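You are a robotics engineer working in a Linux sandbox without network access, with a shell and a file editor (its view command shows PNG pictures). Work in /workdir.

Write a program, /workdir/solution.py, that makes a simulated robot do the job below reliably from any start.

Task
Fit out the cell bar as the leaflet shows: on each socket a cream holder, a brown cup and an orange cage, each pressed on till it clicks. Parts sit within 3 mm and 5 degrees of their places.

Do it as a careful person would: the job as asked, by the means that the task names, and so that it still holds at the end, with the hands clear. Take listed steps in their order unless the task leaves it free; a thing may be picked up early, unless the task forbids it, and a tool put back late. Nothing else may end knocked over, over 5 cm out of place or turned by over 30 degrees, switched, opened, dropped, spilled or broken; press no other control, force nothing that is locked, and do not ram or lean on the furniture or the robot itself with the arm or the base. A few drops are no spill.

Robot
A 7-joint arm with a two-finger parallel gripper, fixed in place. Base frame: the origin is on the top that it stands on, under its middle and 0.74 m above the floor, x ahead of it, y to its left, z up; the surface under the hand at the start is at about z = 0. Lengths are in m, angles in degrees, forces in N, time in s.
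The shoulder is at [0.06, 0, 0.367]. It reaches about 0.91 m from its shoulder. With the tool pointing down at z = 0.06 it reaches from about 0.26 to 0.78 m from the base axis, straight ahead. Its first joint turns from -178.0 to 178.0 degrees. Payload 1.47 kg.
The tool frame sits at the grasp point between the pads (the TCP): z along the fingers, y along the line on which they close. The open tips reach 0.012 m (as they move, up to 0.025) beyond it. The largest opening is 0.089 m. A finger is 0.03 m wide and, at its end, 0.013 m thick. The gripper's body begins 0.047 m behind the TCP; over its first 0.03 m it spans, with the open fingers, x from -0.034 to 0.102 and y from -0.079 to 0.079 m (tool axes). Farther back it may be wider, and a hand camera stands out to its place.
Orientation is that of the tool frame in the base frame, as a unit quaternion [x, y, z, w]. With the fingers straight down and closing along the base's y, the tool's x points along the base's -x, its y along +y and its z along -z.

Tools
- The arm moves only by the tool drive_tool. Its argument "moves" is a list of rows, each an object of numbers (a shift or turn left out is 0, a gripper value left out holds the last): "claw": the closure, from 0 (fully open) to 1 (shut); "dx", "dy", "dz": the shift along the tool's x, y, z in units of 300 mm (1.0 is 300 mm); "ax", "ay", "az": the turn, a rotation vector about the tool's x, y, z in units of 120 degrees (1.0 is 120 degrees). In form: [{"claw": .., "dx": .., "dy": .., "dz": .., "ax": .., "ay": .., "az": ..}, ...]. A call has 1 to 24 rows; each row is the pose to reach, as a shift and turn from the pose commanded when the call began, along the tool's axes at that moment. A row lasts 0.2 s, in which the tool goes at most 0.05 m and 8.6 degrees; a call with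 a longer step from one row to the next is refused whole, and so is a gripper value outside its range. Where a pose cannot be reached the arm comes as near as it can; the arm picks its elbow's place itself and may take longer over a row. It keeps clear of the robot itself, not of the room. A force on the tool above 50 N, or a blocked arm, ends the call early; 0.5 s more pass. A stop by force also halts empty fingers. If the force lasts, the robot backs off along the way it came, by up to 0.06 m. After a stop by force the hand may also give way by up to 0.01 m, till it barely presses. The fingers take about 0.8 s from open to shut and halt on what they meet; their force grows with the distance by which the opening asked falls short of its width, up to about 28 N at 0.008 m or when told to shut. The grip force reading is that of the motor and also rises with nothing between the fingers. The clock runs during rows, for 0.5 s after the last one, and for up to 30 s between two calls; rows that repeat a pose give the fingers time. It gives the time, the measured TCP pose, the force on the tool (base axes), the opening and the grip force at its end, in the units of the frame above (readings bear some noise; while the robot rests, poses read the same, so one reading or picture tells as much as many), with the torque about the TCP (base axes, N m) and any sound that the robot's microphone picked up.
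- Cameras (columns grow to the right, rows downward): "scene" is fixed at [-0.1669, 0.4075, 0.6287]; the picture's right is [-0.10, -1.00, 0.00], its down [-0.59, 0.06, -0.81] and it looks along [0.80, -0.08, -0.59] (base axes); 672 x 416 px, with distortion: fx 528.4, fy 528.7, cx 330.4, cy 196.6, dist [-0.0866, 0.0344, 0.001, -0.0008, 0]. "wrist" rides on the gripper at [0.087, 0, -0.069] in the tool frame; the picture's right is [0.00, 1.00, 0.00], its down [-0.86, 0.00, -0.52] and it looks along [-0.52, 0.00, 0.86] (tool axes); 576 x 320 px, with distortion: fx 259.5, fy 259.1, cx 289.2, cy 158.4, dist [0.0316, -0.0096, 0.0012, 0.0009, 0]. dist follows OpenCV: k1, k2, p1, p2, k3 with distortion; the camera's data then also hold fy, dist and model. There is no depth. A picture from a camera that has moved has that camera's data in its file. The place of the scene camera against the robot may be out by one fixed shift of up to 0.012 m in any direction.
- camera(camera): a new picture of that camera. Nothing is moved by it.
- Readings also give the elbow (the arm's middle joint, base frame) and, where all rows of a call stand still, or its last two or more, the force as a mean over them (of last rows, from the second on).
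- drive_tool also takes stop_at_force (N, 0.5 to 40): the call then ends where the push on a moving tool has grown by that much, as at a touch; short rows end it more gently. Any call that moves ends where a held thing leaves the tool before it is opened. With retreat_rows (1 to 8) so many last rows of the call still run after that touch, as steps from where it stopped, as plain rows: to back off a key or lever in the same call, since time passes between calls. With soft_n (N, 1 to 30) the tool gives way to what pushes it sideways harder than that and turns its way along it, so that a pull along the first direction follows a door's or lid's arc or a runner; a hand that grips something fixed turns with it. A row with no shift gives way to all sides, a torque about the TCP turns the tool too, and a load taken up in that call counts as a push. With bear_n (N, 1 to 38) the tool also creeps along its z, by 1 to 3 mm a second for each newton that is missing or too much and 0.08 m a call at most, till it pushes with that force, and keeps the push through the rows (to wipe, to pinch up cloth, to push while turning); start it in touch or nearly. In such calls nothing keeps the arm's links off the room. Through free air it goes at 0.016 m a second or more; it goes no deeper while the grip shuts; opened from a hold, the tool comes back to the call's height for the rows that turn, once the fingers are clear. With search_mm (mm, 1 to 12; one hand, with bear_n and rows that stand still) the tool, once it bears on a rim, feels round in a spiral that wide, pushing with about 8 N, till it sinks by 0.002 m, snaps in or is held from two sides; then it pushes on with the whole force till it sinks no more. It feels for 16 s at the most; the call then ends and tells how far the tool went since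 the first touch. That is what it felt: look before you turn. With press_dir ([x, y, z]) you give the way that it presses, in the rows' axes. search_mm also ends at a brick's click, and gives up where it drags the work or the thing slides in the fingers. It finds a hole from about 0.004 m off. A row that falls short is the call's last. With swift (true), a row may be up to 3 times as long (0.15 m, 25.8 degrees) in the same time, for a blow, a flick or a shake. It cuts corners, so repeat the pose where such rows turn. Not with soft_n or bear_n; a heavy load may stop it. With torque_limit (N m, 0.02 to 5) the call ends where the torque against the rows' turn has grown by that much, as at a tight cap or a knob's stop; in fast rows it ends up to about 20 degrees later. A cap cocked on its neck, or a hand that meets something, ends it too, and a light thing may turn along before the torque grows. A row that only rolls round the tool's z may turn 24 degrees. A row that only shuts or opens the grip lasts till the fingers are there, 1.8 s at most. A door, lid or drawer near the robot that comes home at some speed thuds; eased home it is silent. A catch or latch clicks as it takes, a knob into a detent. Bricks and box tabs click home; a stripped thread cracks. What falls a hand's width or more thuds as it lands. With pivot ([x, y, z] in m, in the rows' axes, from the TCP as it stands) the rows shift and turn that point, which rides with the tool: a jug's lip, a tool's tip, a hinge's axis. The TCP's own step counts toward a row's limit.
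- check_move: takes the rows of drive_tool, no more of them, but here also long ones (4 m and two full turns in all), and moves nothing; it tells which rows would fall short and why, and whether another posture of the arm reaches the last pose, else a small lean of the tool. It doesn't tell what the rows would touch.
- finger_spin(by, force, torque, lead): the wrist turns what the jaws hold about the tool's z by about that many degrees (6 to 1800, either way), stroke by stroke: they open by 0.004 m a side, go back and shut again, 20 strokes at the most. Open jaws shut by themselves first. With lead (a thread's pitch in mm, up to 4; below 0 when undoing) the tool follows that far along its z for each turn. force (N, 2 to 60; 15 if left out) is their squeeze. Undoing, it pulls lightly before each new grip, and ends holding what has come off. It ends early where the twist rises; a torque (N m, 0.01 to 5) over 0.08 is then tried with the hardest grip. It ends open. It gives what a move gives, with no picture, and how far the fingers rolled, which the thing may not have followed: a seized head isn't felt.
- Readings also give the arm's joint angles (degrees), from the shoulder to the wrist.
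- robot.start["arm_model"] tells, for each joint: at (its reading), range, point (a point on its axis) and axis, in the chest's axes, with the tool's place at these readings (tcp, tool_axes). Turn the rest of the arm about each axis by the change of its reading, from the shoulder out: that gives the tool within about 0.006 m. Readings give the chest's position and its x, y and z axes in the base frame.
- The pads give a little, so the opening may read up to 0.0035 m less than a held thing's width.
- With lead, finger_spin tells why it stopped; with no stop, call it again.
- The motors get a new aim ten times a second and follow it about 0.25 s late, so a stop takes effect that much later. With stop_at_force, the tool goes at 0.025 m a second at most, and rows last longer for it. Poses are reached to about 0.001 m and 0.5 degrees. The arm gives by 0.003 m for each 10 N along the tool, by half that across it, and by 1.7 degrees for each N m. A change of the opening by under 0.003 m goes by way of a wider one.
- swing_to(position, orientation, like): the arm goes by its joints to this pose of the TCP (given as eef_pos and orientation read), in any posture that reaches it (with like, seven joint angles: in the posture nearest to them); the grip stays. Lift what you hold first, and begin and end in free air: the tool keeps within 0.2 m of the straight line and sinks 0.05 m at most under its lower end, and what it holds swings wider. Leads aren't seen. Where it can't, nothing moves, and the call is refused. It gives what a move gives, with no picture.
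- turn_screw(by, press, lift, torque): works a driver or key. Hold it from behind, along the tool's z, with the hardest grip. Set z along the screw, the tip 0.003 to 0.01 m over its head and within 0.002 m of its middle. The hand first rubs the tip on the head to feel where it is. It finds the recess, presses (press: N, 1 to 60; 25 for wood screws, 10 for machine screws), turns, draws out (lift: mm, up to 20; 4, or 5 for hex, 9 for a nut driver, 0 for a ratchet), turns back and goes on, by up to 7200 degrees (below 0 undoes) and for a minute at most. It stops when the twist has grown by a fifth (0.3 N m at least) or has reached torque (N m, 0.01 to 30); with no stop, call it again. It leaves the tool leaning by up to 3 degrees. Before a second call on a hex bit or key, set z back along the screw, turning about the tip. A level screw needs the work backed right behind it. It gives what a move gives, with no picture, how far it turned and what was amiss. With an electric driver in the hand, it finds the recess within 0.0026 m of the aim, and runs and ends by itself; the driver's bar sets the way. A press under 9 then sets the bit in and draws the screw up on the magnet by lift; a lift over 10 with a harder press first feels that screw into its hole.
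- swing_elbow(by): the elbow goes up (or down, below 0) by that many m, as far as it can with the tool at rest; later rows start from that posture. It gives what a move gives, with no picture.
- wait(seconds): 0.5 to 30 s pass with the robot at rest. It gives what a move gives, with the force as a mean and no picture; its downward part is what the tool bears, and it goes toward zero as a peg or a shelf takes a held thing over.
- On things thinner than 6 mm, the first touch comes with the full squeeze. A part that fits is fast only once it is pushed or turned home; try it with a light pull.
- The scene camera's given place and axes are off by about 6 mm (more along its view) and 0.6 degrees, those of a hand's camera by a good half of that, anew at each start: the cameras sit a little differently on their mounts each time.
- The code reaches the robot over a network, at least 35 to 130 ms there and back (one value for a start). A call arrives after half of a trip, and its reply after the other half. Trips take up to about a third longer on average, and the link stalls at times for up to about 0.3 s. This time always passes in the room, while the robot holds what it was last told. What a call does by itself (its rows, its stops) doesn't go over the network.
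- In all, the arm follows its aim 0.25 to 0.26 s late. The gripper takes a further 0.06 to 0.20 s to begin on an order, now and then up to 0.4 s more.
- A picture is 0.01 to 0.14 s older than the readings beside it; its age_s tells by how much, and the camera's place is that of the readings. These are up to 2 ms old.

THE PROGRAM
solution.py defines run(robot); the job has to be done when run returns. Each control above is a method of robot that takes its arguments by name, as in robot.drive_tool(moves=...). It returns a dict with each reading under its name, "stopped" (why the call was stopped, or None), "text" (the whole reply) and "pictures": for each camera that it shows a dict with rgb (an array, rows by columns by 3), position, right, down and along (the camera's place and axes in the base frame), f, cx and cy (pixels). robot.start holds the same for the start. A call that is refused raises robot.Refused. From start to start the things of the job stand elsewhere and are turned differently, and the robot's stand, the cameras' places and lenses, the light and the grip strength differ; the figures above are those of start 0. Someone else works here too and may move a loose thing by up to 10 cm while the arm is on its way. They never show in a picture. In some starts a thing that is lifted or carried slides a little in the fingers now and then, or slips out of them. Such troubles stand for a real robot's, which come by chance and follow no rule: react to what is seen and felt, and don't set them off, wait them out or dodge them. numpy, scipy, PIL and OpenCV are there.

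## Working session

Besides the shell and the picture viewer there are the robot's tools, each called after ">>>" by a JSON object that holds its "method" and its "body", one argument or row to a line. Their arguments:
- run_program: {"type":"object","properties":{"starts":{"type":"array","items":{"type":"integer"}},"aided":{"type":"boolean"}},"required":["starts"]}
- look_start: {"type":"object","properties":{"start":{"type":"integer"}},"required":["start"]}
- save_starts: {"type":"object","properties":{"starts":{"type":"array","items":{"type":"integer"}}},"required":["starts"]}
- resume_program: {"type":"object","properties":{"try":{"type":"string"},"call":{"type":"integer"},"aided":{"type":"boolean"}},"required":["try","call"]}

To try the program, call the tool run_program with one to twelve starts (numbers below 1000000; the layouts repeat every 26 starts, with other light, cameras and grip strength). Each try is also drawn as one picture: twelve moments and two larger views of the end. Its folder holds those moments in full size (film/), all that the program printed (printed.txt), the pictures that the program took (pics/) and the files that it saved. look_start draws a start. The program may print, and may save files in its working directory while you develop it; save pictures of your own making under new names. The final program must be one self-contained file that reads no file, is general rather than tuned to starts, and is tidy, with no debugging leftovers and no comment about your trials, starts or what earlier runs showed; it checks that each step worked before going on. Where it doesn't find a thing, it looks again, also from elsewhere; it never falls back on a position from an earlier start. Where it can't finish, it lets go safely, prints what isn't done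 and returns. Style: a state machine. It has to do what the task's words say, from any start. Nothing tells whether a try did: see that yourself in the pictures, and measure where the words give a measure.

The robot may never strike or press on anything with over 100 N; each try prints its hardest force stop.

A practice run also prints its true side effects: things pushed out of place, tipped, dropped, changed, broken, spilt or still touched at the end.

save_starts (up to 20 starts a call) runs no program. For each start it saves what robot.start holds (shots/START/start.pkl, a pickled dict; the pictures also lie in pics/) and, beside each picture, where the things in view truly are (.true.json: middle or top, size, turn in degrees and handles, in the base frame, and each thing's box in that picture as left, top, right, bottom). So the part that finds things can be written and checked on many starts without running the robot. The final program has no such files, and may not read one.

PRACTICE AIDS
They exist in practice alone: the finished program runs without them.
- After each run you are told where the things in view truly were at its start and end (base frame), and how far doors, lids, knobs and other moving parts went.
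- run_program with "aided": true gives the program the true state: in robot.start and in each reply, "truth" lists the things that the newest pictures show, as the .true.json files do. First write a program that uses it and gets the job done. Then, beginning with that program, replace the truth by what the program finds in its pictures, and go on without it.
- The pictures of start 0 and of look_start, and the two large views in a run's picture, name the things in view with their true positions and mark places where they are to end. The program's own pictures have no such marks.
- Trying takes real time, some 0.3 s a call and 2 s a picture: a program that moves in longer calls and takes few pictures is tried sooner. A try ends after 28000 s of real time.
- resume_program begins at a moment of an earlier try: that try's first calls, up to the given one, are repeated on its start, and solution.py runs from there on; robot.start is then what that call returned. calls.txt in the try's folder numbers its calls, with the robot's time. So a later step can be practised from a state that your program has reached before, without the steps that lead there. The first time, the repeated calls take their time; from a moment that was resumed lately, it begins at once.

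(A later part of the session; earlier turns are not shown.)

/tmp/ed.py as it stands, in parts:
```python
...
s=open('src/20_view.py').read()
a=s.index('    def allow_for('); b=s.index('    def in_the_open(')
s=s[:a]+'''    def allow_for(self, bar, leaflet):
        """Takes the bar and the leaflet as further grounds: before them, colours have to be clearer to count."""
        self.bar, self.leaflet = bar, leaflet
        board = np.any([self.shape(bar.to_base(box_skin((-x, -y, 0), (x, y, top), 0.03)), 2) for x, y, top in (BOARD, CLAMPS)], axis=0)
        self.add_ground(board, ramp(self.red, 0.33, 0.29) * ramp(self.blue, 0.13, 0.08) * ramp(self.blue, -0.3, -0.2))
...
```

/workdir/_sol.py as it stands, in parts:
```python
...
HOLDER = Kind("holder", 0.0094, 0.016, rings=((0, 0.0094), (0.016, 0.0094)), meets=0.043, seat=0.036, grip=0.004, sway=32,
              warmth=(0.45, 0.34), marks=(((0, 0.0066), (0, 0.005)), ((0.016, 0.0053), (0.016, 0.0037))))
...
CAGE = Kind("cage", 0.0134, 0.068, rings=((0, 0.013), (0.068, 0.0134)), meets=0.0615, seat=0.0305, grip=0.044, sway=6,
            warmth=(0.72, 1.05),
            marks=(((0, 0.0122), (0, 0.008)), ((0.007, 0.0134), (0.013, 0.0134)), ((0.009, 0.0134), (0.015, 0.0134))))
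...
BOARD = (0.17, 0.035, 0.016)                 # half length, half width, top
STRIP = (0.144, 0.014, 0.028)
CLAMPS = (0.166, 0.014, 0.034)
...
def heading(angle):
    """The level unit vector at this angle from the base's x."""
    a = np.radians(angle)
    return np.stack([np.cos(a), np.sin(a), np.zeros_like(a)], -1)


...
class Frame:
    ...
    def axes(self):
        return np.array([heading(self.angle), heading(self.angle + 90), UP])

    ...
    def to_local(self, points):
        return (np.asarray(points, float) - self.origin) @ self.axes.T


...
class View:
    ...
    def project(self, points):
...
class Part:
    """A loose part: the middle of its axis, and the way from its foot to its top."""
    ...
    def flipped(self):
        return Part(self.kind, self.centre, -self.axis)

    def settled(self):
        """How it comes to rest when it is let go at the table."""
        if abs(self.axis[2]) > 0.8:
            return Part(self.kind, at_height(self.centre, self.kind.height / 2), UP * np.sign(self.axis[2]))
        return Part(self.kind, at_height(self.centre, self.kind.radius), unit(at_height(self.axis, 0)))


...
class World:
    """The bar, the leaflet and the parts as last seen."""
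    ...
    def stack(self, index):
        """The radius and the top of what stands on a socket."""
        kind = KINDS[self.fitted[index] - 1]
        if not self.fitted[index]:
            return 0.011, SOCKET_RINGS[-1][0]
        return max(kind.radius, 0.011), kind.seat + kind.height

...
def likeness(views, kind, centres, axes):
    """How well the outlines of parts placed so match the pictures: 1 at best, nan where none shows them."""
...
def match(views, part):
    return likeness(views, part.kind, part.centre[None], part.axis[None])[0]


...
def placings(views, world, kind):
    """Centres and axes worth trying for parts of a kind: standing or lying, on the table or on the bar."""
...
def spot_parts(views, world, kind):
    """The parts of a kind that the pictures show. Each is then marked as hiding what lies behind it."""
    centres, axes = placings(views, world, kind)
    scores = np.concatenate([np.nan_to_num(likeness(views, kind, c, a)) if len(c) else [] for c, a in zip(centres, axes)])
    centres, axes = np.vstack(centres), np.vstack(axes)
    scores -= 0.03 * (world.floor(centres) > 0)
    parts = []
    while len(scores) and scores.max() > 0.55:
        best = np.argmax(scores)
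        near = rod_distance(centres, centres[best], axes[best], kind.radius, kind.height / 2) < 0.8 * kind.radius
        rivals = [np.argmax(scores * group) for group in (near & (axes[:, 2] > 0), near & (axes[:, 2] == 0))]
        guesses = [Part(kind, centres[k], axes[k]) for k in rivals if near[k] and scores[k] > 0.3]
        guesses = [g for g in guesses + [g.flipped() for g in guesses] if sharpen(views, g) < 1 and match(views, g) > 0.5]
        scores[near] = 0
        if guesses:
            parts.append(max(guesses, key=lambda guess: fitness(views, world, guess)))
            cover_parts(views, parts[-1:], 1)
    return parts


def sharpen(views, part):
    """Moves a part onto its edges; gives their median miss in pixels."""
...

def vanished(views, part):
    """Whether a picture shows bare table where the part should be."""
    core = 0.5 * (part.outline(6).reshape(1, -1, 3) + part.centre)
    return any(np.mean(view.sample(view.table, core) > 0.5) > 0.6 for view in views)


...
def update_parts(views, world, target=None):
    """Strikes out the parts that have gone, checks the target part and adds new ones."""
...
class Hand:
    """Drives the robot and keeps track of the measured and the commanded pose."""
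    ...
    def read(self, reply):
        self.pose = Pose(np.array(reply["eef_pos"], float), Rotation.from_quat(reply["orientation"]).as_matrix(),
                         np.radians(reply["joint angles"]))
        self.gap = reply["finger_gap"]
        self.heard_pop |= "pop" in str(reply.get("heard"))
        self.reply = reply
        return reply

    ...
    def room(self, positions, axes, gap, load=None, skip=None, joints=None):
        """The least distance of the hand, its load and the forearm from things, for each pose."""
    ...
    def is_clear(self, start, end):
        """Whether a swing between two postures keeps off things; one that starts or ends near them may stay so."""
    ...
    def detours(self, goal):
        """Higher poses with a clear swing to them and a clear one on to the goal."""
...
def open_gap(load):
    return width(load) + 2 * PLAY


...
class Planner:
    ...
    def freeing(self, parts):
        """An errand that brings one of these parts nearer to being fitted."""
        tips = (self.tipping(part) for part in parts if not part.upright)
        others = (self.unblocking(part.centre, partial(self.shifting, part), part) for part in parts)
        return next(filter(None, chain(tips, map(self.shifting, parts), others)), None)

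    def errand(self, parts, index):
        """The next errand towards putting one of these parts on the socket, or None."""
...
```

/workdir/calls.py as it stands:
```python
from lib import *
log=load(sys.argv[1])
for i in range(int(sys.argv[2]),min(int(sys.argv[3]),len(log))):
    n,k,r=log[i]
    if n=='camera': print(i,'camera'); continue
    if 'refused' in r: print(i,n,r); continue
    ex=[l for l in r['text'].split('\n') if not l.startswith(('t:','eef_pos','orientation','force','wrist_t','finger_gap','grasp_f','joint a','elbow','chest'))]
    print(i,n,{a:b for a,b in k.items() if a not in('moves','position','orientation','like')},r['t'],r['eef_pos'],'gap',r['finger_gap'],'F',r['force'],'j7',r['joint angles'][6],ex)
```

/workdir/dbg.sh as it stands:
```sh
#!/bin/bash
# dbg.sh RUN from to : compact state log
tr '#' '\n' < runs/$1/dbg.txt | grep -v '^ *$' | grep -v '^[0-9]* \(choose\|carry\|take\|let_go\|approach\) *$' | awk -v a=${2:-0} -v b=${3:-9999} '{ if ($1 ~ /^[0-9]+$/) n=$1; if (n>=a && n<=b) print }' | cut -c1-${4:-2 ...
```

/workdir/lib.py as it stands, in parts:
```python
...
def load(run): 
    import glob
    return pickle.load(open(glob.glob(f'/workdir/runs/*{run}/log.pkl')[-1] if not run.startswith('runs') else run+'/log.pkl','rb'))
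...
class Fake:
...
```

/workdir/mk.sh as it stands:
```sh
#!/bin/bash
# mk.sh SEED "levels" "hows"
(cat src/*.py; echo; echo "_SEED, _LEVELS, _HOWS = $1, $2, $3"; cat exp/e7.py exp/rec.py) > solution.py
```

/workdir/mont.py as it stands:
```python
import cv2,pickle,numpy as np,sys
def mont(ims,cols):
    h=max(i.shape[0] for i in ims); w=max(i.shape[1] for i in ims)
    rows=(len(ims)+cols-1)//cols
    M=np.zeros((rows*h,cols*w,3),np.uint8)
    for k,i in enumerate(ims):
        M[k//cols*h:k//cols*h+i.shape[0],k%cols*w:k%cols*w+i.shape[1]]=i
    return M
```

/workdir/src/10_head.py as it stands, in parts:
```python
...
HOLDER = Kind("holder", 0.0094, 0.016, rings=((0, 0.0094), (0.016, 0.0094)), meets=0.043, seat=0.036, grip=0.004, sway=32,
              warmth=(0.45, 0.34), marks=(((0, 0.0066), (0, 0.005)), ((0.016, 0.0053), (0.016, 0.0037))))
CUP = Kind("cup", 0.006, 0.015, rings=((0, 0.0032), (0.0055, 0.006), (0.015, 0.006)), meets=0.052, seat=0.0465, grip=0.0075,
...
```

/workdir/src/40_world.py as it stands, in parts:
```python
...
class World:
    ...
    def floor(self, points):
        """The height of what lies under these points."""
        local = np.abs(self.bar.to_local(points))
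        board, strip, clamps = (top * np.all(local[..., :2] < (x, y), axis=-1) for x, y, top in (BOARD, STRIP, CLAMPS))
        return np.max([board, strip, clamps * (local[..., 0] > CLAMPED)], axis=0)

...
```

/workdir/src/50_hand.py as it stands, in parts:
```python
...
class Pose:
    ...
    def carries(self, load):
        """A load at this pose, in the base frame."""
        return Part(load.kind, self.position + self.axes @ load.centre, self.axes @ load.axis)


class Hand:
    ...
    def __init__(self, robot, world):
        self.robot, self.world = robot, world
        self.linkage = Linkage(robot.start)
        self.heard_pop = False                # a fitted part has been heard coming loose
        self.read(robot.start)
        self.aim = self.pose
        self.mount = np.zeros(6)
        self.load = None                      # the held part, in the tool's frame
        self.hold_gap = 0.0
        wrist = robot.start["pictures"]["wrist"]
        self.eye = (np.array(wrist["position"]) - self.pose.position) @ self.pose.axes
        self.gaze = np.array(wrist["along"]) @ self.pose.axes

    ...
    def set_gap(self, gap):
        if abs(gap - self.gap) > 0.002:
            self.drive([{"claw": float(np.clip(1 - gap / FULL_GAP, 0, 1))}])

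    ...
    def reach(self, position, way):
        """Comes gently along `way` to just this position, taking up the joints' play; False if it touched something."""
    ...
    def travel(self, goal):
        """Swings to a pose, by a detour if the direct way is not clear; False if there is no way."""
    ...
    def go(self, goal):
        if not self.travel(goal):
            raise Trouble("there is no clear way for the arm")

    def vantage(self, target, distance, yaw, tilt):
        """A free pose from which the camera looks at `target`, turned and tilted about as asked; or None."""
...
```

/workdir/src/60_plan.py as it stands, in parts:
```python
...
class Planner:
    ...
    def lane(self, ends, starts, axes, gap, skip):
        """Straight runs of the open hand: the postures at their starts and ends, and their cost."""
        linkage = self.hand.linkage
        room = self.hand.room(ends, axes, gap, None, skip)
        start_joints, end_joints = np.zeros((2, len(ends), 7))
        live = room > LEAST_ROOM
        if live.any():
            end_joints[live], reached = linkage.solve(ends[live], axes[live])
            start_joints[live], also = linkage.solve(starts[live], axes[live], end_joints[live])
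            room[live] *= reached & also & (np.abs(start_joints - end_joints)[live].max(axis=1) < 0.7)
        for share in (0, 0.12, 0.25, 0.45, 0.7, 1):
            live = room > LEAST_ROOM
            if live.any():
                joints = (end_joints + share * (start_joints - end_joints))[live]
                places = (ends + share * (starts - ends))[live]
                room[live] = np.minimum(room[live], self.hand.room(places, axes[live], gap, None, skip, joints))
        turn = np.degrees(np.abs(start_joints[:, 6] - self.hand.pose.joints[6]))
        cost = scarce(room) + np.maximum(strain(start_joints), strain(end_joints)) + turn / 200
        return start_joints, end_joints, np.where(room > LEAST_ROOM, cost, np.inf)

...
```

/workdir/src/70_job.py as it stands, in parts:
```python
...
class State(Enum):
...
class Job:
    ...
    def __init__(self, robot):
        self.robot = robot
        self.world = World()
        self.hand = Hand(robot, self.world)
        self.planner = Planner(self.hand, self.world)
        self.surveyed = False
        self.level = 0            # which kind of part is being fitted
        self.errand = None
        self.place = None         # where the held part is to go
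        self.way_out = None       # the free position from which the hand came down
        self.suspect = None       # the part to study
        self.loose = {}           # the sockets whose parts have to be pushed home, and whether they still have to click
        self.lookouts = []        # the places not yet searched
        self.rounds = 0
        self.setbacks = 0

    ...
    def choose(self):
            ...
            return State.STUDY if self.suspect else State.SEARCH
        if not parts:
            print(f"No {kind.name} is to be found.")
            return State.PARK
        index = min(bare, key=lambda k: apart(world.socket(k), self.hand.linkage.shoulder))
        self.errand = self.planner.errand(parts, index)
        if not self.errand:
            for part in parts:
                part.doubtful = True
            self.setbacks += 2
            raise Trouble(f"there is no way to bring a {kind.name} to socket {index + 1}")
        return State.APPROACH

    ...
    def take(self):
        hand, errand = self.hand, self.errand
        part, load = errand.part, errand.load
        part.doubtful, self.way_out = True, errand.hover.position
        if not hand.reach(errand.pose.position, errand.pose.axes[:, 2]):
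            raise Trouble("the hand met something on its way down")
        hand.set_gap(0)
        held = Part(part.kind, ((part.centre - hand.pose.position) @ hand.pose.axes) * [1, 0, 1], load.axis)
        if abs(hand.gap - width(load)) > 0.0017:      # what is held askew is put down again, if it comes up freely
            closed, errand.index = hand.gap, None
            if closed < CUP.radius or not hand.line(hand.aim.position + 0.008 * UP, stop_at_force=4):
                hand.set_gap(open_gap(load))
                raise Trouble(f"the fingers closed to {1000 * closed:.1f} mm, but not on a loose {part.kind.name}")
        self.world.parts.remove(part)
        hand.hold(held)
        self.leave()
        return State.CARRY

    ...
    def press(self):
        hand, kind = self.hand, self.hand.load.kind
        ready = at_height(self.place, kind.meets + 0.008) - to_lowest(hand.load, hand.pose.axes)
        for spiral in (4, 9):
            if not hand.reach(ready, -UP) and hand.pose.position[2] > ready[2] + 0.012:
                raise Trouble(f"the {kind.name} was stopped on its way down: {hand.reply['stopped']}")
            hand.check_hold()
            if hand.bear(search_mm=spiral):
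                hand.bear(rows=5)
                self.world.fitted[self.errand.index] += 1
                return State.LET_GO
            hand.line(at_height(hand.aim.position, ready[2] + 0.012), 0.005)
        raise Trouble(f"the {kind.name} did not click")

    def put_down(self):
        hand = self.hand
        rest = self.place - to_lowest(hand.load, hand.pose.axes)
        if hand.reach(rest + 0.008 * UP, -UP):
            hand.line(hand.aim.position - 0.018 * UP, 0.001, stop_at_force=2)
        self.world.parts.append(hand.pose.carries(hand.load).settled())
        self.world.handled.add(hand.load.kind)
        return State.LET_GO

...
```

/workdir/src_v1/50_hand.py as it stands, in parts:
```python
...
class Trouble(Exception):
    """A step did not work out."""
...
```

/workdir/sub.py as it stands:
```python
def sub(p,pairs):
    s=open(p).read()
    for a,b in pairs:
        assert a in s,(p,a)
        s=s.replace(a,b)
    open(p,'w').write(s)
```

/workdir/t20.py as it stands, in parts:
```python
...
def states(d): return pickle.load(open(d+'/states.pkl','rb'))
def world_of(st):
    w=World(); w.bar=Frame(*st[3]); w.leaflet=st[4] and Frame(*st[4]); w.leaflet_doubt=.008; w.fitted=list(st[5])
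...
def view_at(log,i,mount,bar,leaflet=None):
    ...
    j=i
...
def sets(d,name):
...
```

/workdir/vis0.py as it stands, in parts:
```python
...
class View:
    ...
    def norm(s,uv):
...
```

```bash
cd /workdir; cp -r src src_v4; PYTHONPATH=. python - <<'E'
from sub import sub
sub('src/10_head.py',[("marks=(((0, 0.0066), (0, 0.005)), ((0.016, 0.0053), (0.016, 0.0037))))","marks=(((0, 0.0066), (0, 0.0047)), ((0.016, 0.0047), (0.016, 0.0032))))")])
E
./dbg.sh 032_start9 300 900 240 | tail -42; cat lib.py
```

```text
409 press miss [0.2 0.  0.1]  
  cage(0.451,-0.047,0.034 up) -> 2 tilt 0/0 x 0.000 cost 0.0  
423 press miss [ 0.4 -0.1  0.1]  
  cage(0.214,0.063,0.034 up) -> 3 tilt -20/-20 x 0.013 cost 6.0  
437 press miss [-0.3 -0.2  0.3]  
  cage(0.408,0.014,0.013 ly24) -> None tilt -40/-40 x -0.014 cost 15.1  
444 approach APPROACH: there is no clear way for the arm
452 recover  
454 inspect  
  cage(0.408,0.014,0.013 ly24) -> None tilt -40/-40 x -0.014 cost 15.6  
459 approach APPROACH: there is no clear way for the arm
468 recover  
470 inspect  
  cage(0.408,0.014,0.013 ly24) -> None tilt -40/-40 x -0.014 cost 15.6  
475 approach APPROACH: there is no clear way for the arm
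484 recover  
486 inspect  
  cage(0.408,0.014,0.013 ly24) -> None tilt -40/-40 x -0.014 cost 15.6  
491 approach APPROACH: there is no clear way for the arm
500 recover  
502 inspect  
  cage(0.408,0.014,0.013 ly24) -> None tilt -40/-40 x -0.014 cost 15.7  
507 approach APPROACH: there is no clear way for the arm
516 recover  
518 inspect  
  cage(0.408,0.014,0.013 ly24) -> None tilt -40/-40 x -0.014 cost 15.7  
523 approach APPROACH: there is no clear way for the arm
532 recover  
534 inspect  
  cage(0.408,0.014,0.013 ly24) -> None tilt -40/-40 x -0.014 cost 15.6  
539 approach APPROACH: there is no clear way for the arm
548 recover  
550 inspect  
  cage(0.408,0.014,0.013 ly24) -> None tilt -40/-40 x -0.014 cost 15.6  
555 approach APPROACH: there is no clear way for the arm
564 recover  
566 inspect  
  cage(0.408,0.014,0.013 ly24) -> None tilt -40/-40 x -0.014 cost 15.6  
571 approach APPROACH: there is no clear way for the arm
580 recover  
582 inspect  
587 park  Not done: cage 5
import glob
def build(upto='99'):
    return ''.join(open(f).read() for f in sorted(glob.glob('/workdir/src/*.py')) if f.split('/')[-1][:2]<=upto)
open('/workdir/_sol.py','w').write(build())
from _sol import *
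import pickle,json,time,sys,os
from mont import mont
np.set_printoptions(precision=4, suppress=True, linewidth=170)
def load(run): 
    import glob
    return pickle.load(open(glob.glob(f'/workdir/runs/*{run}/log.pkl')[-1] if not run.startswith('runs') else run+'/log.pkl','rb'))
def pics(log,cam='wrist'):
    return [(i,r['pictures'][cam]) for i,(n,k,r) in enumerate(log) if n=='camera' and cam in r['pictures']]
KN={'cup holder':HOLDER,'cell cup':CUP,'queen cage':CAGE}
class Fake:
    Refused=Exception
    def __init__(s,start): s.start=start
def views_of(log,mount=None):
    h=Hand(Fake(log[0][2]),World()); out=[]
    if mount is not None: h.mount=mount
    for i,(n,k,r) in enumerate(log):
        if 'eef_pos' in r: h.read(r)
        if n=='camera' and 'wrist' in r['pictures']:
            v=h.view(dict(r['pictures']['wrist'],fingers=h.fingers())); v.idx=i; v.pose=h.pose; v.gap=h.gap; v.truth=r.get('truth'); out.append(v)
    return out
def truth_parts(s):
    T=[t for c in ('scene','wrist') for t in json.load(open(f'/workdir/shots/{s%26}/pics/000_{c}.true.json'))['things'] if t['name'] in KN]
    return [Part(KN[n],np.array([*c[:2],KN[n].height/2])) for n,c in {(t['name'],tuple(t['centre'])) for t in T}]
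SURV={7:'007_start7',21:'007_start21',**{s:f'008_start{s}' for s in (16,19,20,24,3)}}
```

```bash
cd /workdir; python calls.py 032_start9 440 470 | cut -c1-200; cat > t43.py <<'E'
from t20 import *
d='runs/032_start9'; log=load(d); S=states(d)
st=[s for s in S if s[0]==459 and s[1]=='choose'][0]
w=world_of(st); h=Hand(Fake(log[0][2]),w); j=458
while 'eef_pos' not in log[j][2]: j-=1
h.read(log[j][2]); P=Planner(h,w)
print(w.bar,w.leaflet,w.fitted,[(p.kind.name,p.centre,p.axis) for p in w.parts])
e=P.errand([p for p in w.parts if p.kind is CAGE],4)
print(e.hover.position,np.degrees(e.hover.joints),e.pose.position,np.degrees(h.pose.joints))
g=open_gap(e.load); h.gap=g
print('room at hover',h.room(e.hover.position[None],e.hover.axes[None],g,joints=e.hover.joints[None]))
for k in range(460,468):
    r=log[k][2]
    print(k,log[k][0],r.get('refused'),r.get('joint angles'))
    if 'eef_pos' in r:
        h.read(r); print('   clear',h.is_clear(h.pose.joints,e.hover.joints),len(list(h.detours(e.hover))))
E
python t43.py
```

```text
440 drive_tool {'bear_n': 10, 'press_dir': [0.34371728874087837, 0.002459436788975325, 0.9390699529807675], 'search_mm': 4} 776.3 [0.4891, 0.0748, 0.1033] gap 0.0266 F [-0.3, 0.3, 0.4] j7 -0.3 ['mean 
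441 drive_tool {'bear_n': 10, 'press_dir': [0.33601381272881337, 0.0017425780563060517, 0.9418554459560999]} 777.9 [0.4893, 0.0748, 0.1033] gap 0.0266 F [-2.8, -0.3, 8.5] j7 -0.3 ['mean force: [-4.38,
442 drive_tool {} 779.5 [0.4891, 0.0748, 0.1033] gap 0.0396 F [0.1, 0.6, -0.6] j7 -0.2 ['mean force: [-0.02, 0.12, 0.35]', "joints allow a turn about the tool's z of: [210.0, -210.0]"]
443 drive_tool {} 781.3 [0.4892, 0.0752, 0.1837] gap 0.0396 F [-0.6, 0.0, 0.0] j7 -0.1 ["joints allow a turn about the tool's z of: [180.0, -180.0]"]
444 swing_to {'refused': 'it found no way there; nothing moved'}
445 swing_to {} 784.1 [0.4227, 0.0445, 0.1603] gap 0.0396 F [0.1, 0.1, 0.6] j7 11.6 []
446 swing_to {'refused': 'it found no way there; nothing moved'}
447 swing_to {} 785.5 [0.3879, -0.0023, 0.1594] gap 0.0396 F [0.1, -0.2, -0.8] j7 21.2 []
448 swing_to {'refused': 'it found no way there; nothing moved'}
449 swing_to {} 786.6 [0.3591, -0.0265, 0.1598] gap 0.0396 F [-0.1, -1.2, 0.1] j7 29.0 []
450 swing_to {'refused': 'it found no way there; nothing moved'}
451 swing_to {} 788.0 [0.4473, -0.0509, 0.1599] gap 0.0396 F [0.4, 0.7, 0.2] j7 36.6 []
452 wait {'seconds': 2} 790.6 [0.4472, -0.0509, 0.1599] gap 0.0396 F [0.3, 0.7, -0.6] j7 36.5 ['mean force: [-0.04, 0.02, 0.0]']
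453 drive_tool {} 791.6 [0.4471, -0.0509, 0.1618] gap 0.0396 F [-1.2, -0.7, -0.2] j7 37.0 ["joints allow a turn about the tool's z of: [130.0, -210.0]"]
454 swing_to {} 794.5 [0.4401, 0.0833, 0.2093] gap 0.0396 F [0.6, -0.3, -0.2] j7 127.5 []
455 drive_tool {} 795.9 [0.4403, 0.083, 0.2093] gap 0.0888 F [-0.2, -0.2, -0.4] j7 127.5 ['mean force: [0.07, 0.32, -0.01]', "joints allow a turn about the tool's z of: [40.0, -300.0]"]
456 camera
457 swing_to {} 801.5 [0.4397, 0.0671, 0.2097] gap 0.0888 F [-0.7, 1.4, -0.8] j7 -110.6 []
458 camera
459 drive_tool {} 805.3 [0.4396, 0.0671, 0.2096] gap 0.039 F [-0.4, 0.0, -0.2] j7 -110.5 ['mean force: [0.04, 0.0, -0.11]', "joints allow a turn about the tool's z of: [280.0, -60.0]"]
460 swing_to {'refused': 'it found no way there; nothing moved'}
461 swing_to {} 807.5 [0.3912, 0.0086, 0.1601] gap 0.039 F [0.3, -0.3, -1.1] j7 -43.8 []
462 swing_to {'refused': 'it found no way there; nothing moved'}
463 swing_to {} 809.3 [0.3596, -0.0227, 0.1597] gap 0.039 F [0.2, 0.1, -0.5] j7 -3.2 []
464 swing_to {'refused': 'it found no way there; nothing moved'}
465 swing_to {} 810.8 [0.4477, -0.0482, 0.1603] gap 0.039 F [0.3, 0.0, 0.1] j7 21.0 []
466 swing_to {'refused': 'it found no way there; nothing moved'}
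467 swing_to {} 812.0 [0.3835, -0.0549, 0.1601] gap 0.039 F [0.7, -0.5, -0.5] j7 28.9 []
468 wait {'seconds': 2} 814.5 [0.3836, -0.0548, 0.1601] gap 0.039 F [-0.9, 0.1, 0.7] j7 29.0 ['mean force: [0.08, 0.06, -0.02]']
469 drive_tool {} 815.5 [0.3836, -0.055, 0.1621] gap 0.039 F [-0.7, -0.3, -0.8] j7 29.6 ["joints allow a turn about the tool's z of: [140.0, -200.0]"]
Frame(origin=array([0.4397, 0.0751, 0.    ]), angle=np.float64(0.0045021360499759595)) Frame(origin=array([ 0.4993, -0.1299,  0.    ]), angle=187.0) [3, 3, 3, 3, 2] [('cage', array([0.4079, 0.0139, 0.0134]), array([0.915 , 0.4034, 0.    ]))]
[ 0.3188 -0.0503  0.122 ] [-28.8484  -8.2915  -0.4218 172.6262  95.2885  35.7732  24.7229] [ 0.3813 -0.0052  0.0301] [   1.5   -4.4    0.   144.4   29.6   43.6 -110.6]
room at hover [0.0081]
460 swing_to it found no way there; nothing moved None
461 swing_to None [-6.7, -5.3, -7.0, 158.4, 63.3, 38.5, -43.8]
   clear True 28
462 swing_to it found no way there; nothing moved None
463 swing_to None [-19.2, -11.9, -3.0, 166.7, 73.8, 38.3, -3.2]
   clear True 20
464 swing_to it found no way there; nothing moved None
465 swing_to None [-17.5, 2.0, -1.5, 151.8, 82.5, 35.5, 21.0]
   clear True 27
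466 swing_to it found no way there; nothing moved None
467 swing_to None [-19.9, -8.4, -4.2, 163.7, 84.1, 35.2, 28.9]
   clear True 22
```

```bash
cd /workdir; cat runs/0[23]*/dbg.txt | grep -o '[A-Z_]\{4,\}: [a-z ]*' | sed 's/\(holder\|cup\|cage\)/X/g' | sort | uniq -c | sort -rn; cat > t44.py <<'E'
from lib import *
ok=[];bad=[]
for d in sorted(glob.glob('runs/0[123]*')):
    if not os.path.exists(d+'/log.pkl'): continue
    try: log=load(d)
    except Exception: continue
    h=Hand(Fake(log[0][2]),World()); last=None
    for n,k,r in log:
        if n=='swing_to' and 'like' in k:
            (bad if 'refused' in r else ok).append((d[5:],np.array(k['like']),np.array(k['position']),last,r.get('refused'),k['orientation']))
        if 'joint angles' in r: last=np.array(r['joint angles'])
pickle.dump((ok,bad),open('swings.pkl','wb'))
print(len(ok),len(bad))
seen=set()
for d,j,p,l,why,o in bad:
    key=(d,tuple((j/3).round()))
    if key in seen: continue
    seen.add(key); print(d,j.round(),p.round(3),'from',l.round(),why[:30])
print('ok with j4>166'); seen=set()
for d,j,p,l,why,o in sorted(ok,key=lambda e:-e[1][3]):
    key=tuple((j[:6]/6).round())
    if j[3]>166 and key not in seen: seen.add(key); print(d,j.round(),p.round(3))
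E
python t44.py | head -90
```

```text
     55 CARRY: the X has slipped
     34 PRESS: the X has slipped
     29 CHOOSE: there is no way to take a X
     24 TAKE: the fingers closed to 
     16 PRESS: the X did not click
     12 PUSH_HOME: the way to the socket is not free
      9 APPROACH: there is no clear way for the arm
      5 CARRY: a swing was stopped
      3 CHOOSE: there is no way to bring a X to socket 
      1 TAKE: the way up was stopped
      1 PUSH_HOME: X 
6992 54
012_start0 [ 78.  68.  -1.  60. -31. 110. 153.] [0.295 0.419 0.114] from [  58.   22.    1.  129.   -1.   29. -100.] it found no way there; nothing
012_start0 [ 74.  68.  -2.  62. -42. 102. 144.] [0.373 0.427 0.111] from [ 51.  24.   1. 124.  -1.  31. -97.] it found no way there; nothing
014_start16 [ -3.  63.  -1.  67. -40. 104. 146.] [ 0.53  -0.197  0.139] from [-16.  16.  -2. 139. -45.  22. -77.] it found no way there; nothing
014_start16 [ -3.  62.  -1.  68. -40. 104. 146.] [ 0.529 -0.202  0.139] from [ -25.   19.    2.  121.   -1.   40. -112.] it found no way there; nothing
014_start16 [ -3.  60.  -1.  69. -40. 105. 145.] [ 0.529 -0.202  0.16 ] from [-18.  28.  -0. 107. -10.  58. -49.] it found no way there; nothing
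015_start7 [ 19.  67.  -1.  59. -31. 113. 151.] [0.544 0.014 0.139] from [ -4.   6.   1. 140.   0.  34. -92.] it found no way there; nothing
015_start7 [ 25.  68.  -2.  58. -49.  99. 137.] [0.636 0.042 0.139] from [  -5.    7.    1.  138.   -0.   34. -104.] it found no way there; nothing
022_start17 [-33.   3.  -0. 166.   5. -19.  26.] [ 0.386 -0.231  0.16 ] from [-28.  18.  -2. 127.  31.  39.  64.] it found no way there; nothing
029_start1 [ 67.  59.  -2.  68. -47. 100. 139.] [0.443 0.397 0.17 ] from [ 46.  45.   2.  82. -14.  68. -34.] it found no way there; nothing
029_start18 [ 33.  48.  -1.  98. -24.  97. 165.] [0.407 0.097 0.115] from [ -2.   1.  11. 160.  -1.  19. -50.] it found no way there; nothing
029_start18 [ -5.  43.  -1.  96. -33. 100. 157.] [ 0.422 -0.179  0.169] from [-27.  18.  -2. 125.  -2.  54.  -7.] it found no way there; nothing
029_start5 [ -18.   70.    1.   56.   22.  116. -160.] [ 0.511 -0.046  0.111] from [  5.   2.  -2. 158.   0.  19.  93.] it found no way there; nothing
029_start7 [ 51.  49.  -1.  98. -27.  95. 164.] [0.371 0.195 0.112] from [ 16.   1.  16. 161.  -1.  18. -90.] it found no way there; nothing
030_start2 [ 12.  66.  -2.  65. -44. 100. 144.] [ 0.585 -0.085  0.112] from [-10.  26.   1. 111. -17.  67. -16.] it found no way there; nothing
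031_start2 [  1.  63.  -1.  59. -30. 116. 152.] [ 0.522 -0.127  0.169] from [-11.  26.   1. 114. -14.  56. -30.] it found no way there; nothing
031_start24 [-16.  43.   0. 141. -25. -69.  -2.] [ 0.596 -0.038  0.169] from [  -6.   29.   12.  118.  -22.   17. -158.] it found no way there; nothing
031_start7 [  7.  47.  -1.  89. -22. 107. 163.] [ 0.442 -0.058  0.169] from [  1.   8.   0. 140. -23.  43. -41.] it found no way there; nothing
032_start9 [-29.  -8.  -0. 173.  95.  36.  25.] [ 0.319 -0.05   0.122] from [ 10.  20.   0. 115.   0.  65.  -0.] it found no way there; nothing
ok with j4>166
029_start5 [ 36. -10.   0. 173.   0.  17.  16.] [0.264 0.148 0.112]
024_start46 [ 10.  -9.  -0. 172.   0.  17. -50.] [0.31  0.045 0.112]
025_start22 [-42.  -9.  -0. 172.   0.  17. -52.] [ 0.251 -0.17   0.112]
032_start22 [-42.  -9.  -0. 172.   0.  17. -92.] [ 0.251 -0.17   0.112]
031_start7 [-15. -18.  -0. 172.  -0.  26. -85.] [ 0.306 -0.067  0.14 ]
024_start43 [ 26.  -9.  -0. 172.  -0.  17. -24.] [0.292 0.111 0.112]
026_start68 [-59.  -2.  -1. 172.  49.   1. 126.] [ 0.15  -0.261  0.104]
017_start6 [ 56.  -9.  -0. 172.   0.  17.  16.] [0.203 0.215 0.112]
017_start18 [ -71.  -27.   -1.  172.   34.   35. -104.] [ 0.186 -0.237  0.179]
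011_start3 [-47.  -9.  -0. 171.  -0.  18. 114.] [ 0.239 -0.188  0.116]
017_start12 [ 42. -26.   1. 171. -35.  33. 100.] [0.288 0.156 0.18 ]
024_start45 [  94.  -27.   -1.  171.   33.   38. -110.] [-0.007  0.251  0.179]
024_start41 [ 19.  -9.   0. 171.   0.  18. -71.] [0.307 0.084 0.116]
017_start14 [ 74. -25.   1. 171. -37.  30.  94.] [0.166 0.264 0.18 ]
022_start23 [-35. -26.   0. 171.  -0.  35. -44.] [ 0.267 -0.148  0.17 ]
024_start41 [ 28.  -8.   0. 171.   0.  17. -12.] [0.291 0.122 0.112]
022_start15 [ 19.  -9.  -0. 171.  -0.  18. -71.] [0.308 0.083 0.116]
024_start50 [ -0. -25.  -0. 171.   7.  43.  24.] [0.277 0.013 0.158]
024_start45 [104. -25.   1. 171. -16.  30.  71.] [0.007 0.272 0.177]
026_start60 [ 35. -25.   1. 171. -36.  32.  99.] [0.308 0.128 0.179]
016_start6 [ 90. -25.   1. 171. -37.  30.  96.] [0.091 0.282 0.18 ]
026_start68 [ -76.  -26.   -1.  171.   34.   35. -105.] [ 0.167 -0.248  0.179]
025_start54 [  8.  -4.  -0. 171.  51.   9.  88.] [0.327 0.005 0.103]
032_start9 [ -9.  -9.  -0. 171.   0.  18.   1.] [ 0.319 -0.04   0.116]
017_start14 [ -8. -24.   0. 171.  -6.  43. -19.] [ 0.272 -0.042  0.158]
024_start41 [-22. -12.  -0. 171.   6.  31.  13.] [ 0.267 -0.076  0.118]
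026_start65 [  0. -13.  -0. 171.   0.  43.   0.] [0.233 0.    0.12 ]
026_start68 [-59.  -1.  -0. 171.  52.   1. 124.] [ 0.151 -0.264  0.103]
029_start5 [ -6. -30.  -0. 171.   0.  39.  -6.] [ 0.311 -0.026  0.183]
024_start51 [ 37.  -8.  -0. 171.   0.  17.  -3.] [0.271 0.157 0.112]
019_start22 [-48. -24.  -0. 170.   5.  43.  16.] [ 0.211 -0.156  0.157]
026_start68 [-23. -24.   0. 170.  -3.  43. -11.] [ 0.256 -0.092  0.157]
024_start41 [ 38. -11.   0. 170. -11.  29. -22.] [0.244 0.131 0.115]
025_start54 [  6.  -4.   0. 170. -49.   9. -86.] [0.324 0.054 0.103]
026_start60 [ 61. -25.   1. 170. -16.  29.  68.] [0.208 0.24  0.177]
031_start24 [ -9. -13.   0. 170.  -4.  42.  -5.] [ 0.233 -0.035  0.12 ]
029_start13 [-18. -29.   0. 170.  -0.  39.  42.] [ 0.302 -0.078  0.183]
017_start18 [-63. -24.   1. 170. -15.  27.  56.] [ 0.181 -0.262  0.177]
024_start46 [ 28.  -7.  -0. 170.   0.  17. -12.] [0.294 0.124 0.112]
029_start3 [-56. -29.   0. 170.  -0.  39. 114.] [ 0.201 -0.212  0.183]
031_start17 [ -6. -14.  -0. 170.   1.  34.   3.] [ 0.28  -0.023  0.126]
031_start17 [ 21.  -3.   0. 170. -51.   8. -93.] [0.3   0.13  0.103]
019_start22 [-17. -24.   0. 170.  -5.  43. -16.] [ 0.266 -0.074  0.157]
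017_start6 [ 27. -24.   1. 170. -37.  31.  98.] [0.328 0.097 0.18 ]
024_start49 [-32. -29.   0. 170.   0.  38.  48.] [ 0.276 -0.136  0.183]
019_start14 [ -3. -24.   1. 170. -15.  27.  56.] [ 0.348 -0.026  0.178]
024_start48 [ -0.  -8.   0. 170.   0.  18. 120.] [ 0.327 -0.001  0.116]
019_start14 [  1. -23.  -1. 170.  15.  27. -57.] [0.35  0.013 0.178]
019_start14 [ 83. -25.   1. 170. -34.  35. 105.] [0.136 0.264 0.18 ]
017_start18 [ 29. -24.   1. 170. -37.  31.  98.] [0.326 0.106 0.179]
024_start43 [-22.  -7.  -0. 170.  -0.  17. -22.] [ 0.309 -0.098  0.112]
017_start17 [-37. -23.   1. 170. -16.  28.  61.] [ 0.283 -0.183  0.178]
017_start12 [ 61. -24.   0. 170.  -0.  34.  47.] [0.188 0.228 0.17 ]
026_start61 [-13. -24.  -0. 170.  -0.  34. -40.] [ 0.315 -0.06   0.169]
032_start22 [ -0.  -3.  -0. 170.  49.   9.  87.] [ 0.332 -0.029  0.103]
010_start16 [  7. -12.   0. 170.  -1.  42.  -2.] [0.238 0.02  0.12 ]
031_start2 [  9. -11.  -0. 170.   9.  30.  20.] [0.285 0.044 0.118]
017_start17 [-33. -23.  -1. 170.  16.  28. -63.] [ 0.308 -0.148  0.178]
026_start68 [-22. -23.  -1. 169.  37.  30. -97.] [ 0.339 -0.079  0.179]
016_start6 [ -6. -22.   1. 169. -50.  40. 124.] [ 0.313 -0.102  0.176]
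017_start6 [  25.   -7.   -0.  169.    0.   18. -115.] [0.304 0.115 0.116]
010_start2 [ 10. -11.  -0. 169.   7.  31.  14.] [0.283 0.047 0.118]
016_start6 [-15. -22.  -0. 169.   5.  43.  16.] [ 0.278 -0.047  0.157]
016_start6 [ 16. -22.   0. 169.  -5.  43. -16.] [0.277 0.053 0.157]
010_start2 [ -8. -11.  -0. 169.   1.  41.   1.] [ 0.239 -0.024  0.117]
022_start23 [-53. -23.   0. 169.  -0.  34.  28.] [ 0.218 -0.213  0.17 ]
019_start14 [ 75. -22.  -0. 169.  13.  25. -44.] [0.132 0.291 0.178]
029_start10 [ 29.  -4.   0. 169. -41.  14. -77.] [0.292 0.144 0.105]
026_start68 [-72.  -2.   0. 169. -50.   7. -98.] [ 0.178 -0.256  0.104]
024_start50 [ 39. -22.   0. 169.  -5.  42. -18.] [0.243 0.132 0.158]
```

```bash
cd /workdir; PYTHONPATH=. python - <<'E'
from sub import sub
sub('src/50_hand.py',[
("""        self.hold_gap = 0.0
""","""        self.hold_gap = 0.0
        self.barred = []                      # postures that have led to nothing
"""),
("""        if not self.travel(goal):
            raise Trouble("there is no clear way for the arm")
""","""        if not self.travel(goal):
            self.barred.append(goal.joints)
            raise Trouble("there is no clear way for the arm")
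""")])
sub('src/60_plan.py',[
("""            room[live] *= reached & also & (np.abs(start_joints - end_joints)[live].max(axis=1) < 0.7)
""","""            room[live] *= reached & also & (np.abs(start_joints - end_joints)[live].max(axis=1) < 0.7)
        for joints in self.hand.barred:
            room *= np.degrees(np.abs(start_joints - joints).max(axis=1)) > 15
""")])
sub('src/70_job.py',[
("""        self.lookouts = []        # the places not yet searched
""","""        self.lookouts = []        # the places not yet searched
        self.misfits = 0          # how often in a row a part has not clicked
"""),
("""                part.doubtful = True
            self.setbacks += 2
""","""                part.doubtful = True
            self.hand.barred.clear()
            self.setbacks += 2
"""),
("""        if not hand.reach(errand.pose.position, errand.pose.axes[:, 2]):
            raise""","""        if not hand.reach(errand.pose.position, errand.pose.axes[:, 2]):
            hand.barred.append(errand.hover.joints)
            raise"""),
("""                hand.set_gap(open_gap(load))
                raise Trouble(f"the fingers closed""","""                hand.set_gap(open_gap(load))
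                hand.barred.append(errand.hover.joints)
                raise Trouble(f"the fingers closed"""),
("""                self.world.fitted[self.errand.index] += 1
                return State.LET_GO
""","""                self.world.fitted[self.errand.index] += 1
                self.misfits = 0
                return State.LET_GO
"""),
("""        raise Trouble(f"the {kind.name} did not click")
""","""        self.misfits += 1
        raise Trouble(f"the {kind.name} did not click")
"""),
("""        self.world.parts.append(hand.pose.carries(hand.load).settled())
        self.world.handled.add(hand.load.kind)
""","""        part = hand.pose.carries(hand.load).settled()
        if self.misfits > 1:          # it must be on its head, whatever it looks like
            self.misfits, part = 0, Part(part.kind, part.centre, -part.axis, doubtful=False)
        self.world.parts.append(part)
        self.world.handled.add(part.kind)
"""),
])
E
./dbg.sh 032_start2 0 900 200 | tail -32; ls runs/032_start2 runs/032_start2/film
```

```text
1 find_bar  
3 survey [ 0.0006 -0.0015  0.0021  0.001  -0.0045 -0.0013] Frame(origin=array([ 0.33984038, -0.02402642,  0.        ]), angle=np.float64(0.05888366895076902)) [5, 5, 5] [] 
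  holder(0.543,-0.108,0.008 up) -> 0 tilt -20/-20 x 0.008 cost 5.9  
!! faults {(0, 4): 'leaf', (0, 2): 'off', (1, 3): 'off', (2, 0): 'off'}
28 press miss [-0.3 -0.7 -0.3]  
  holder(0.352,-0.164,0.008 up) -> 1 tilt -10/-10 x 0.004 cost 2.1  
43 press miss [-0.5 -1.  -0. ]  
  holder(0.332,0.103,0.008 up) -> 2 tilt 0/0 x 0.000 cost 0.2  
58 press 
!! drop off holder
PRESS: the holder has slipped: the fingers are 0.0 mm apart
63 recover  
66 inspect  
71 search  
75 search  
79 search  
83 search  
87 search  
91 search  
95 search  
98 search  
98 search  
103 search  
103 search  
  holder(0.400,-0.163,0.008 up) -> 2 tilt 0/0 x 0.000 cost 1.0  
116 press miss [-0.4 -0.8 -0.2]  
  holder(0.274,0.098,0.008 up) -> 3 tilt -10/-10 x 0.004 cost 2.6  
131 press miss [ 0.  -0.8  0.1]  
138 choose No holder is to be found.
138 park  Not done: cup 1, cage 1, cup 2, cage 2, cup 3, cage 3, cup 4, cage 4, holder 5, cup 5, cage 5
runs/032_start2:
calls.txt
dbg.txt
film
film.png
log.pkl
pics
printed.txt
solution.py
states.pkl

runs/032_start2/film:
00_0s.png
01_12s.png
02_33s.png
03_66s.png
04_88s.png
05_105s.png
06_125s.png
07_143s.png
08_171s.png
09_206s.png
10_230s.png
11_262s.png
```

```bash
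cd /workdir; cat > t45.py <<'E'
from t20 import *
d='runs/032_start2'; log=load(d); S=states(d); ims=[]
st=S[-1]; w=world_of(st); P=np.array([.396,-.062,.027])
for i in range(60,len(log)):
    if log[i][0]=='camera':
        v=view_at(log,i,st[2],w.bar,w.leaflet); c=v.project(P)
        if 0<c[0]<576 and 0<c[1]<320:
            im=cv2.resize(cv2.getRectSubPix(v.rgb,(70,70),tuple(map(float,c))),None,fx=3,fy=3,interpolation=cv2.INTER_CUBIC)
            t=cv2.resize(cv2.getRectSubPix(v.tints[HOLDER].astype(np.float32)*255,(70,70),tuple(map(float,c))),None,fx=3,fy=3)
            im=np.clip(np.vstack([im*1.3,np.dstack([t]*3)]),0,255).astype(np.uint8).copy(); cv2.putText(im,str(i),(5,20),0,.6,(255,255,0),1); ims.append(im)
cv2.imwrite('v/a.png',mont(ims[:14],7)[...,::-1])
E
python t45.py
```

```text
(no output)
```

View /workdir/v/a.png

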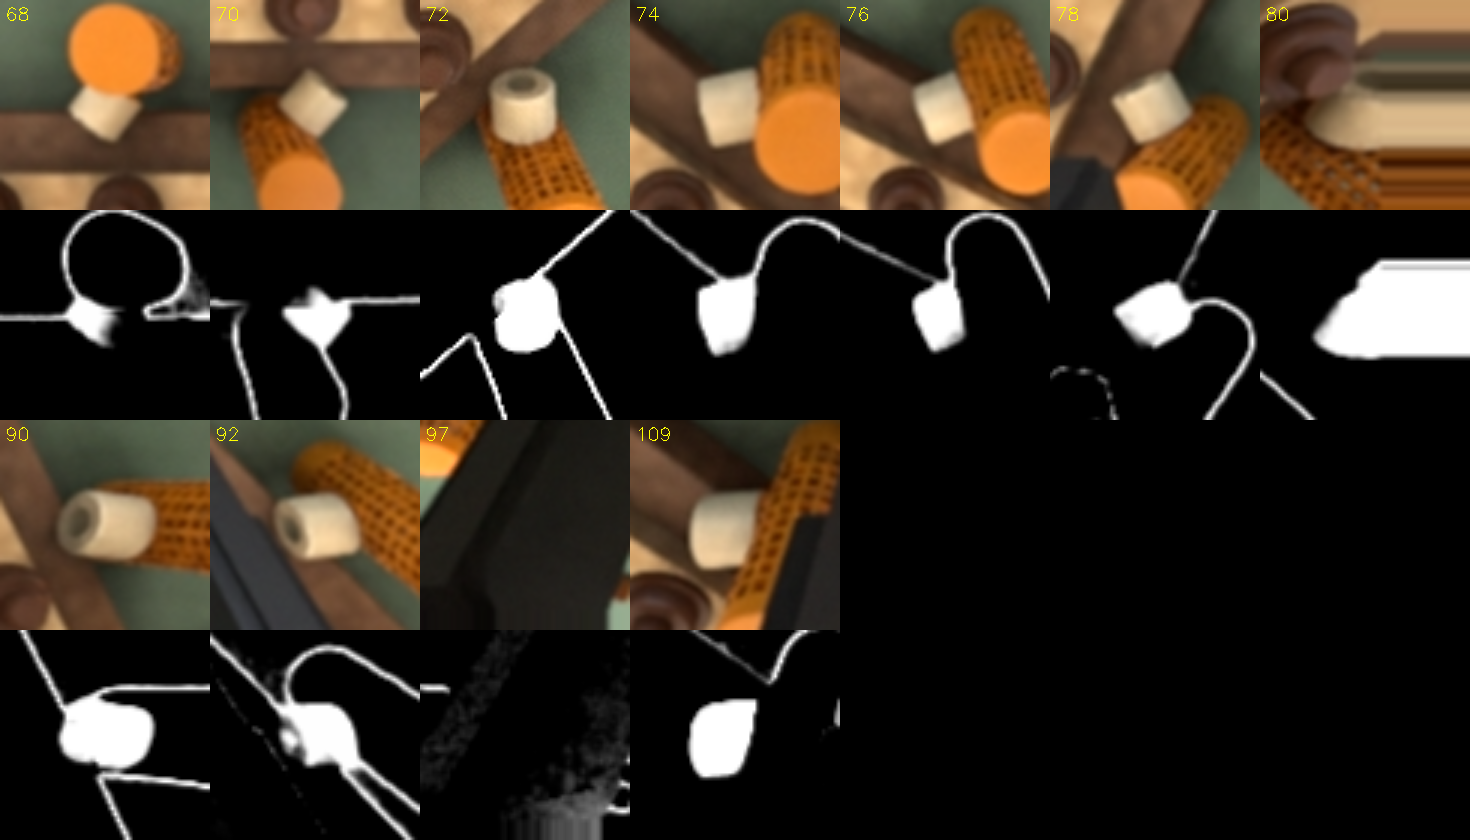

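```bash
cd /workdir; PYTHONPATH=. python - <<'E'
from sub import sub
sub('src/40_world.py',[
('''        """The height of what lies under these points."""
        local = np.abs(self.bar.to_local(points))
        board, strip, clamps = (top * np.all(local[..., :2] < (x, y), axis=-1) for x, y, top in (BOARD, STRIP, CLAMPS))
''','''        """The height of what parts at these points rest on; they may hang over its edge."""
        local = np.abs(self.bar.to_local(points))
        board, strip, clamps = (top * np.all(local[..., :2] - 0.005 < (x, y), axis=-1) for x, y, top in (BOARD, STRIP, CLAMPS))
''')])
E
cat > t46.py <<'E'
from t20 import *
d='runs/032_start2'
for name in ('inspect','search'):
  for st,w,V in sets(d,name):
    if not V: continue
    before=list(w.parts); update_parts(V,w)
    print(name,st[0],[(p.kind.name,p.centre.round(3),p.axis.round(2)) for p in w.parts if p not in before])
    new=[p for p in w.parts if p not in before and p.kind is HOLDER]
    if new and name=='search' and st[0]<76:
        log=load(d); h=Hand(Fake(log[0][2]),w); P=Planner(h,w); new[0].doubtful=False; e=P.freeing(new)
        print('   ',e and (e.part.kind.name,e.part.centre,e.tilt,e.load.centre,e.cost))
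E
python t46.py 2>&1 | grep -v Warn
```

```text
inspect 66 []
search 71 []
search 75 []
search 79 []
search 83 []
search 87 []
search 91 []
search 95 []
search 98 []
search 103 []
```

```bash
cd /workdir; cat > t46.py <<'E'
from t20 import *
d='runs/032_start2'
for name in ('inspect','search'):
  for st,w,V in sets(d,name):
    if not V or st[0]>92: continue
    before=list(w.parts); update_parts(V,w)
    C,A=placings(V,w,HOLDER); C=np.vstack(C); A=np.vstack(A); near=np.linalg.norm(C-[.396,-.062,.027],axis=1)<.008
    print(name,st[0],len(V),near.sum(),end=' ')
    g=np.stack(np.meshgrid(np.arange(.39,.403,.001),np.arange(-.07,-.055,.001),[.0254]),-1).reshape(-1,3); best=(0,)
    for a in range(0,180,15):
        s=np.nan_to_num(likeness(V,HOLDER,g,np.tile(heading(a),(len(g),1))))
        if s.max()>best[0]: best=(s.max(),a,g[s.argmax()])
    print(best,end=' ')
    if best[0]:
        p=Part(HOLDER,best[2],heading(best[1])); print('per view',[round(match([v],p),2) for v in V],'sharpen',sharpen(V,p),match(V,p),w.bar.to_local(p.centre))
    else: print()
E
python t46.py 2>&1 | grep -v Warn
```

```text
inspect 66 2 246 (np.float64(0.8495015344578466), 60, array([ 0.398 , -0.063 ,  0.0254])) per view [np.float64(nan), np.float64(0.85)] sharpen inf 0.8495015344578466 [ 0.0581 -0.039   0.0254]
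search 71 2 332 (np.float64(0.9389427283994195), 60, array([ 0.396 , -0.062 ,  0.0254])) per view [np.float64(nan), np.float64(0.94)] sharpen inf 0.9389427283994195 [ 0.0561 -0.038   0.0254]
search 75 2 371 (np.float64(0.9065097124398162), 75, array([ 0.395 , -0.062 ,  0.0254])) per view [np.float64(0.91), np.float64(nan)] sharpen inf 0.9065097124398162 [ 0.0551 -0.038   0.0254]
search 79 2 59 (0,) 
search 83 2 0 (0,) 
search 87 2 0 (0,) 
search 91 2 6 (0,) 
```

```bash
cd /workdir; PYTHONPATH=. python - <<'E'
from sub import sub
sub('src/46_find.py',[
('''        guesses = [g for g in guesses + [g.flipped() for g in guesses] if sharpen(views, g) < 1 and match(views, g) > 0.5]
''','''        guesses = [guess for guess in guesses + [guess.flipped() for guess in guesses] if is_there(views, guess)]
'''),
('''def vanished(views, part):''','''def is_there(views, part):
    """Moves a part onto its edges and tells if it shows there; without clear edges its outline has to match the better."""
    least = 0.5 if sharpen(views, part) < 1 else 0.82
    return match(views, part) > least


def vanished(views, part):''')])
E
cat > t47.py <<'E'
from t20 import *
import _sol
from multiprocessing import Pool
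def one(d):
    out=[]
    def spy(views,part):
        m=sharpen(views,part); k=match(views,part)
        if not m<1 and k>0.7: out.append('%s %s %d %s %s %s m%.2f k%.2f'%(d[5:],cur[0],cur[1],part.kind.name,part.centre.round(3),'ly' if part.lying else 'st',m,k))
        return k>(0.5 if m<1 else .82)
    _sol.is_there=spy
    for name in ('inspect','search','study','approach'):
        for st,w,V in sets(d,name):
            cur=(name,st[0])
            if not V: continue
            if name=='study': w.parts=[p for p in w.parts if not p.doubtful]
            update_parts(V,w)
    return out
if __name__=='__main__':
    cv2.setNumThreads(1)
    D=[d for n in sys.argv[1:] for d in sorted(glob.glob(f'runs/{n}*'))]
    with Pool(os.cpu_count()) as P:
        for o in P.imap(one,D):
            for l in o[::2][:8]: print(l,flush=True)
E
nproc; OMP_NUM_THREADS=1 timeout 560 python t47.py 032 031 2>&1 | grep -v Warn | head -70
```

```text
2
032_start10 study 195 holder [0.294 0.262 0.009] ly minf k0.72
032_start10 study 271 holder [0.291 0.264 0.009] ly minf k0.71
032_start10 study 310 holder [0.292 0.262 0.009] ly minf k0.74
032_start10 study 348 holder [0.294 0.261 0.009] ly minf k0.72
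032_start10 study 424 holder [0.296 0.261 0.009] ly minf k0.71
032_start19 study 154 holder [-0.089  0.497  0.008] st m1.03 k0.77
032_start2 inspect 66 holder [ 0.403 -0.066  0.008] st minf k0.81
032_start2 inspect 66 holder [ 0.403 -0.066  0.008] st minf k0.79
032_start2 search 71 holder [ 0.396 -0.062  0.025] ly minf k0.93
032_start2 search 75 holder [ 0.396 -0.06   0.025] ly minf k0.90
032_start22 study 161 holder [0.581 0.064 0.008] st m1.01 k0.71
031_start17 study 65 holder [ 0.807 -0.526  0.009] ly minf k0.71
031_start2 study 72 holder [ 0.495 -0.097  0.008] st m1.16 k0.87
031_start2 study 126 holder [ 0.579 -0.092  0.008] st m1.14 k0.89
031_start2 approach 386 cage [ 0.382 -0.054  0.029] ly minf k0.71
031_start24 approach 245 cup [0.348 0.114 0.022] ly minf k0.70
031_start3 study 269 cup [ 0.125 -0.457  0.008] st m1.23 k0.74
031_start3 study 386 cup [ 0.342 -0.479  0.008] st m1.01 k0.71
```

```bash
cd /workdir; PYTHONPATH=. python - <<'E'
from sub import sub
sub('src/46_find.py',[
('''    """Moves a part onto its edges and tells if it shows there; without clear edges its outline has to match the better."""
    least = 0.5 if sharpen(views, part) < 1 else 0.82
    return match(views, part) > least
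''','''    """Moves a part onto its edges and tells if it shows there; where it has no edges, its outline has to match closely."""
    miss, score = sharpen(views, part), match(views, part)
    return score > 0.85 if np.isinf(miss) else miss < 1 and score > 0.5
''')])
E
grep -n '^_SEED' solution.py
```

```text
1563:_SEED, _LEVELS, _HOWS = 7, (0,0,1,2), ('leaf','leaf','off')
```

```bash
cd /workdir; ./mk.sh 7 "(0,0,1,2)" "('leaf','leaf','off')"; python -c "import ast;ast.parse(open('solution.py').read())"
```

```text
(no output)
```

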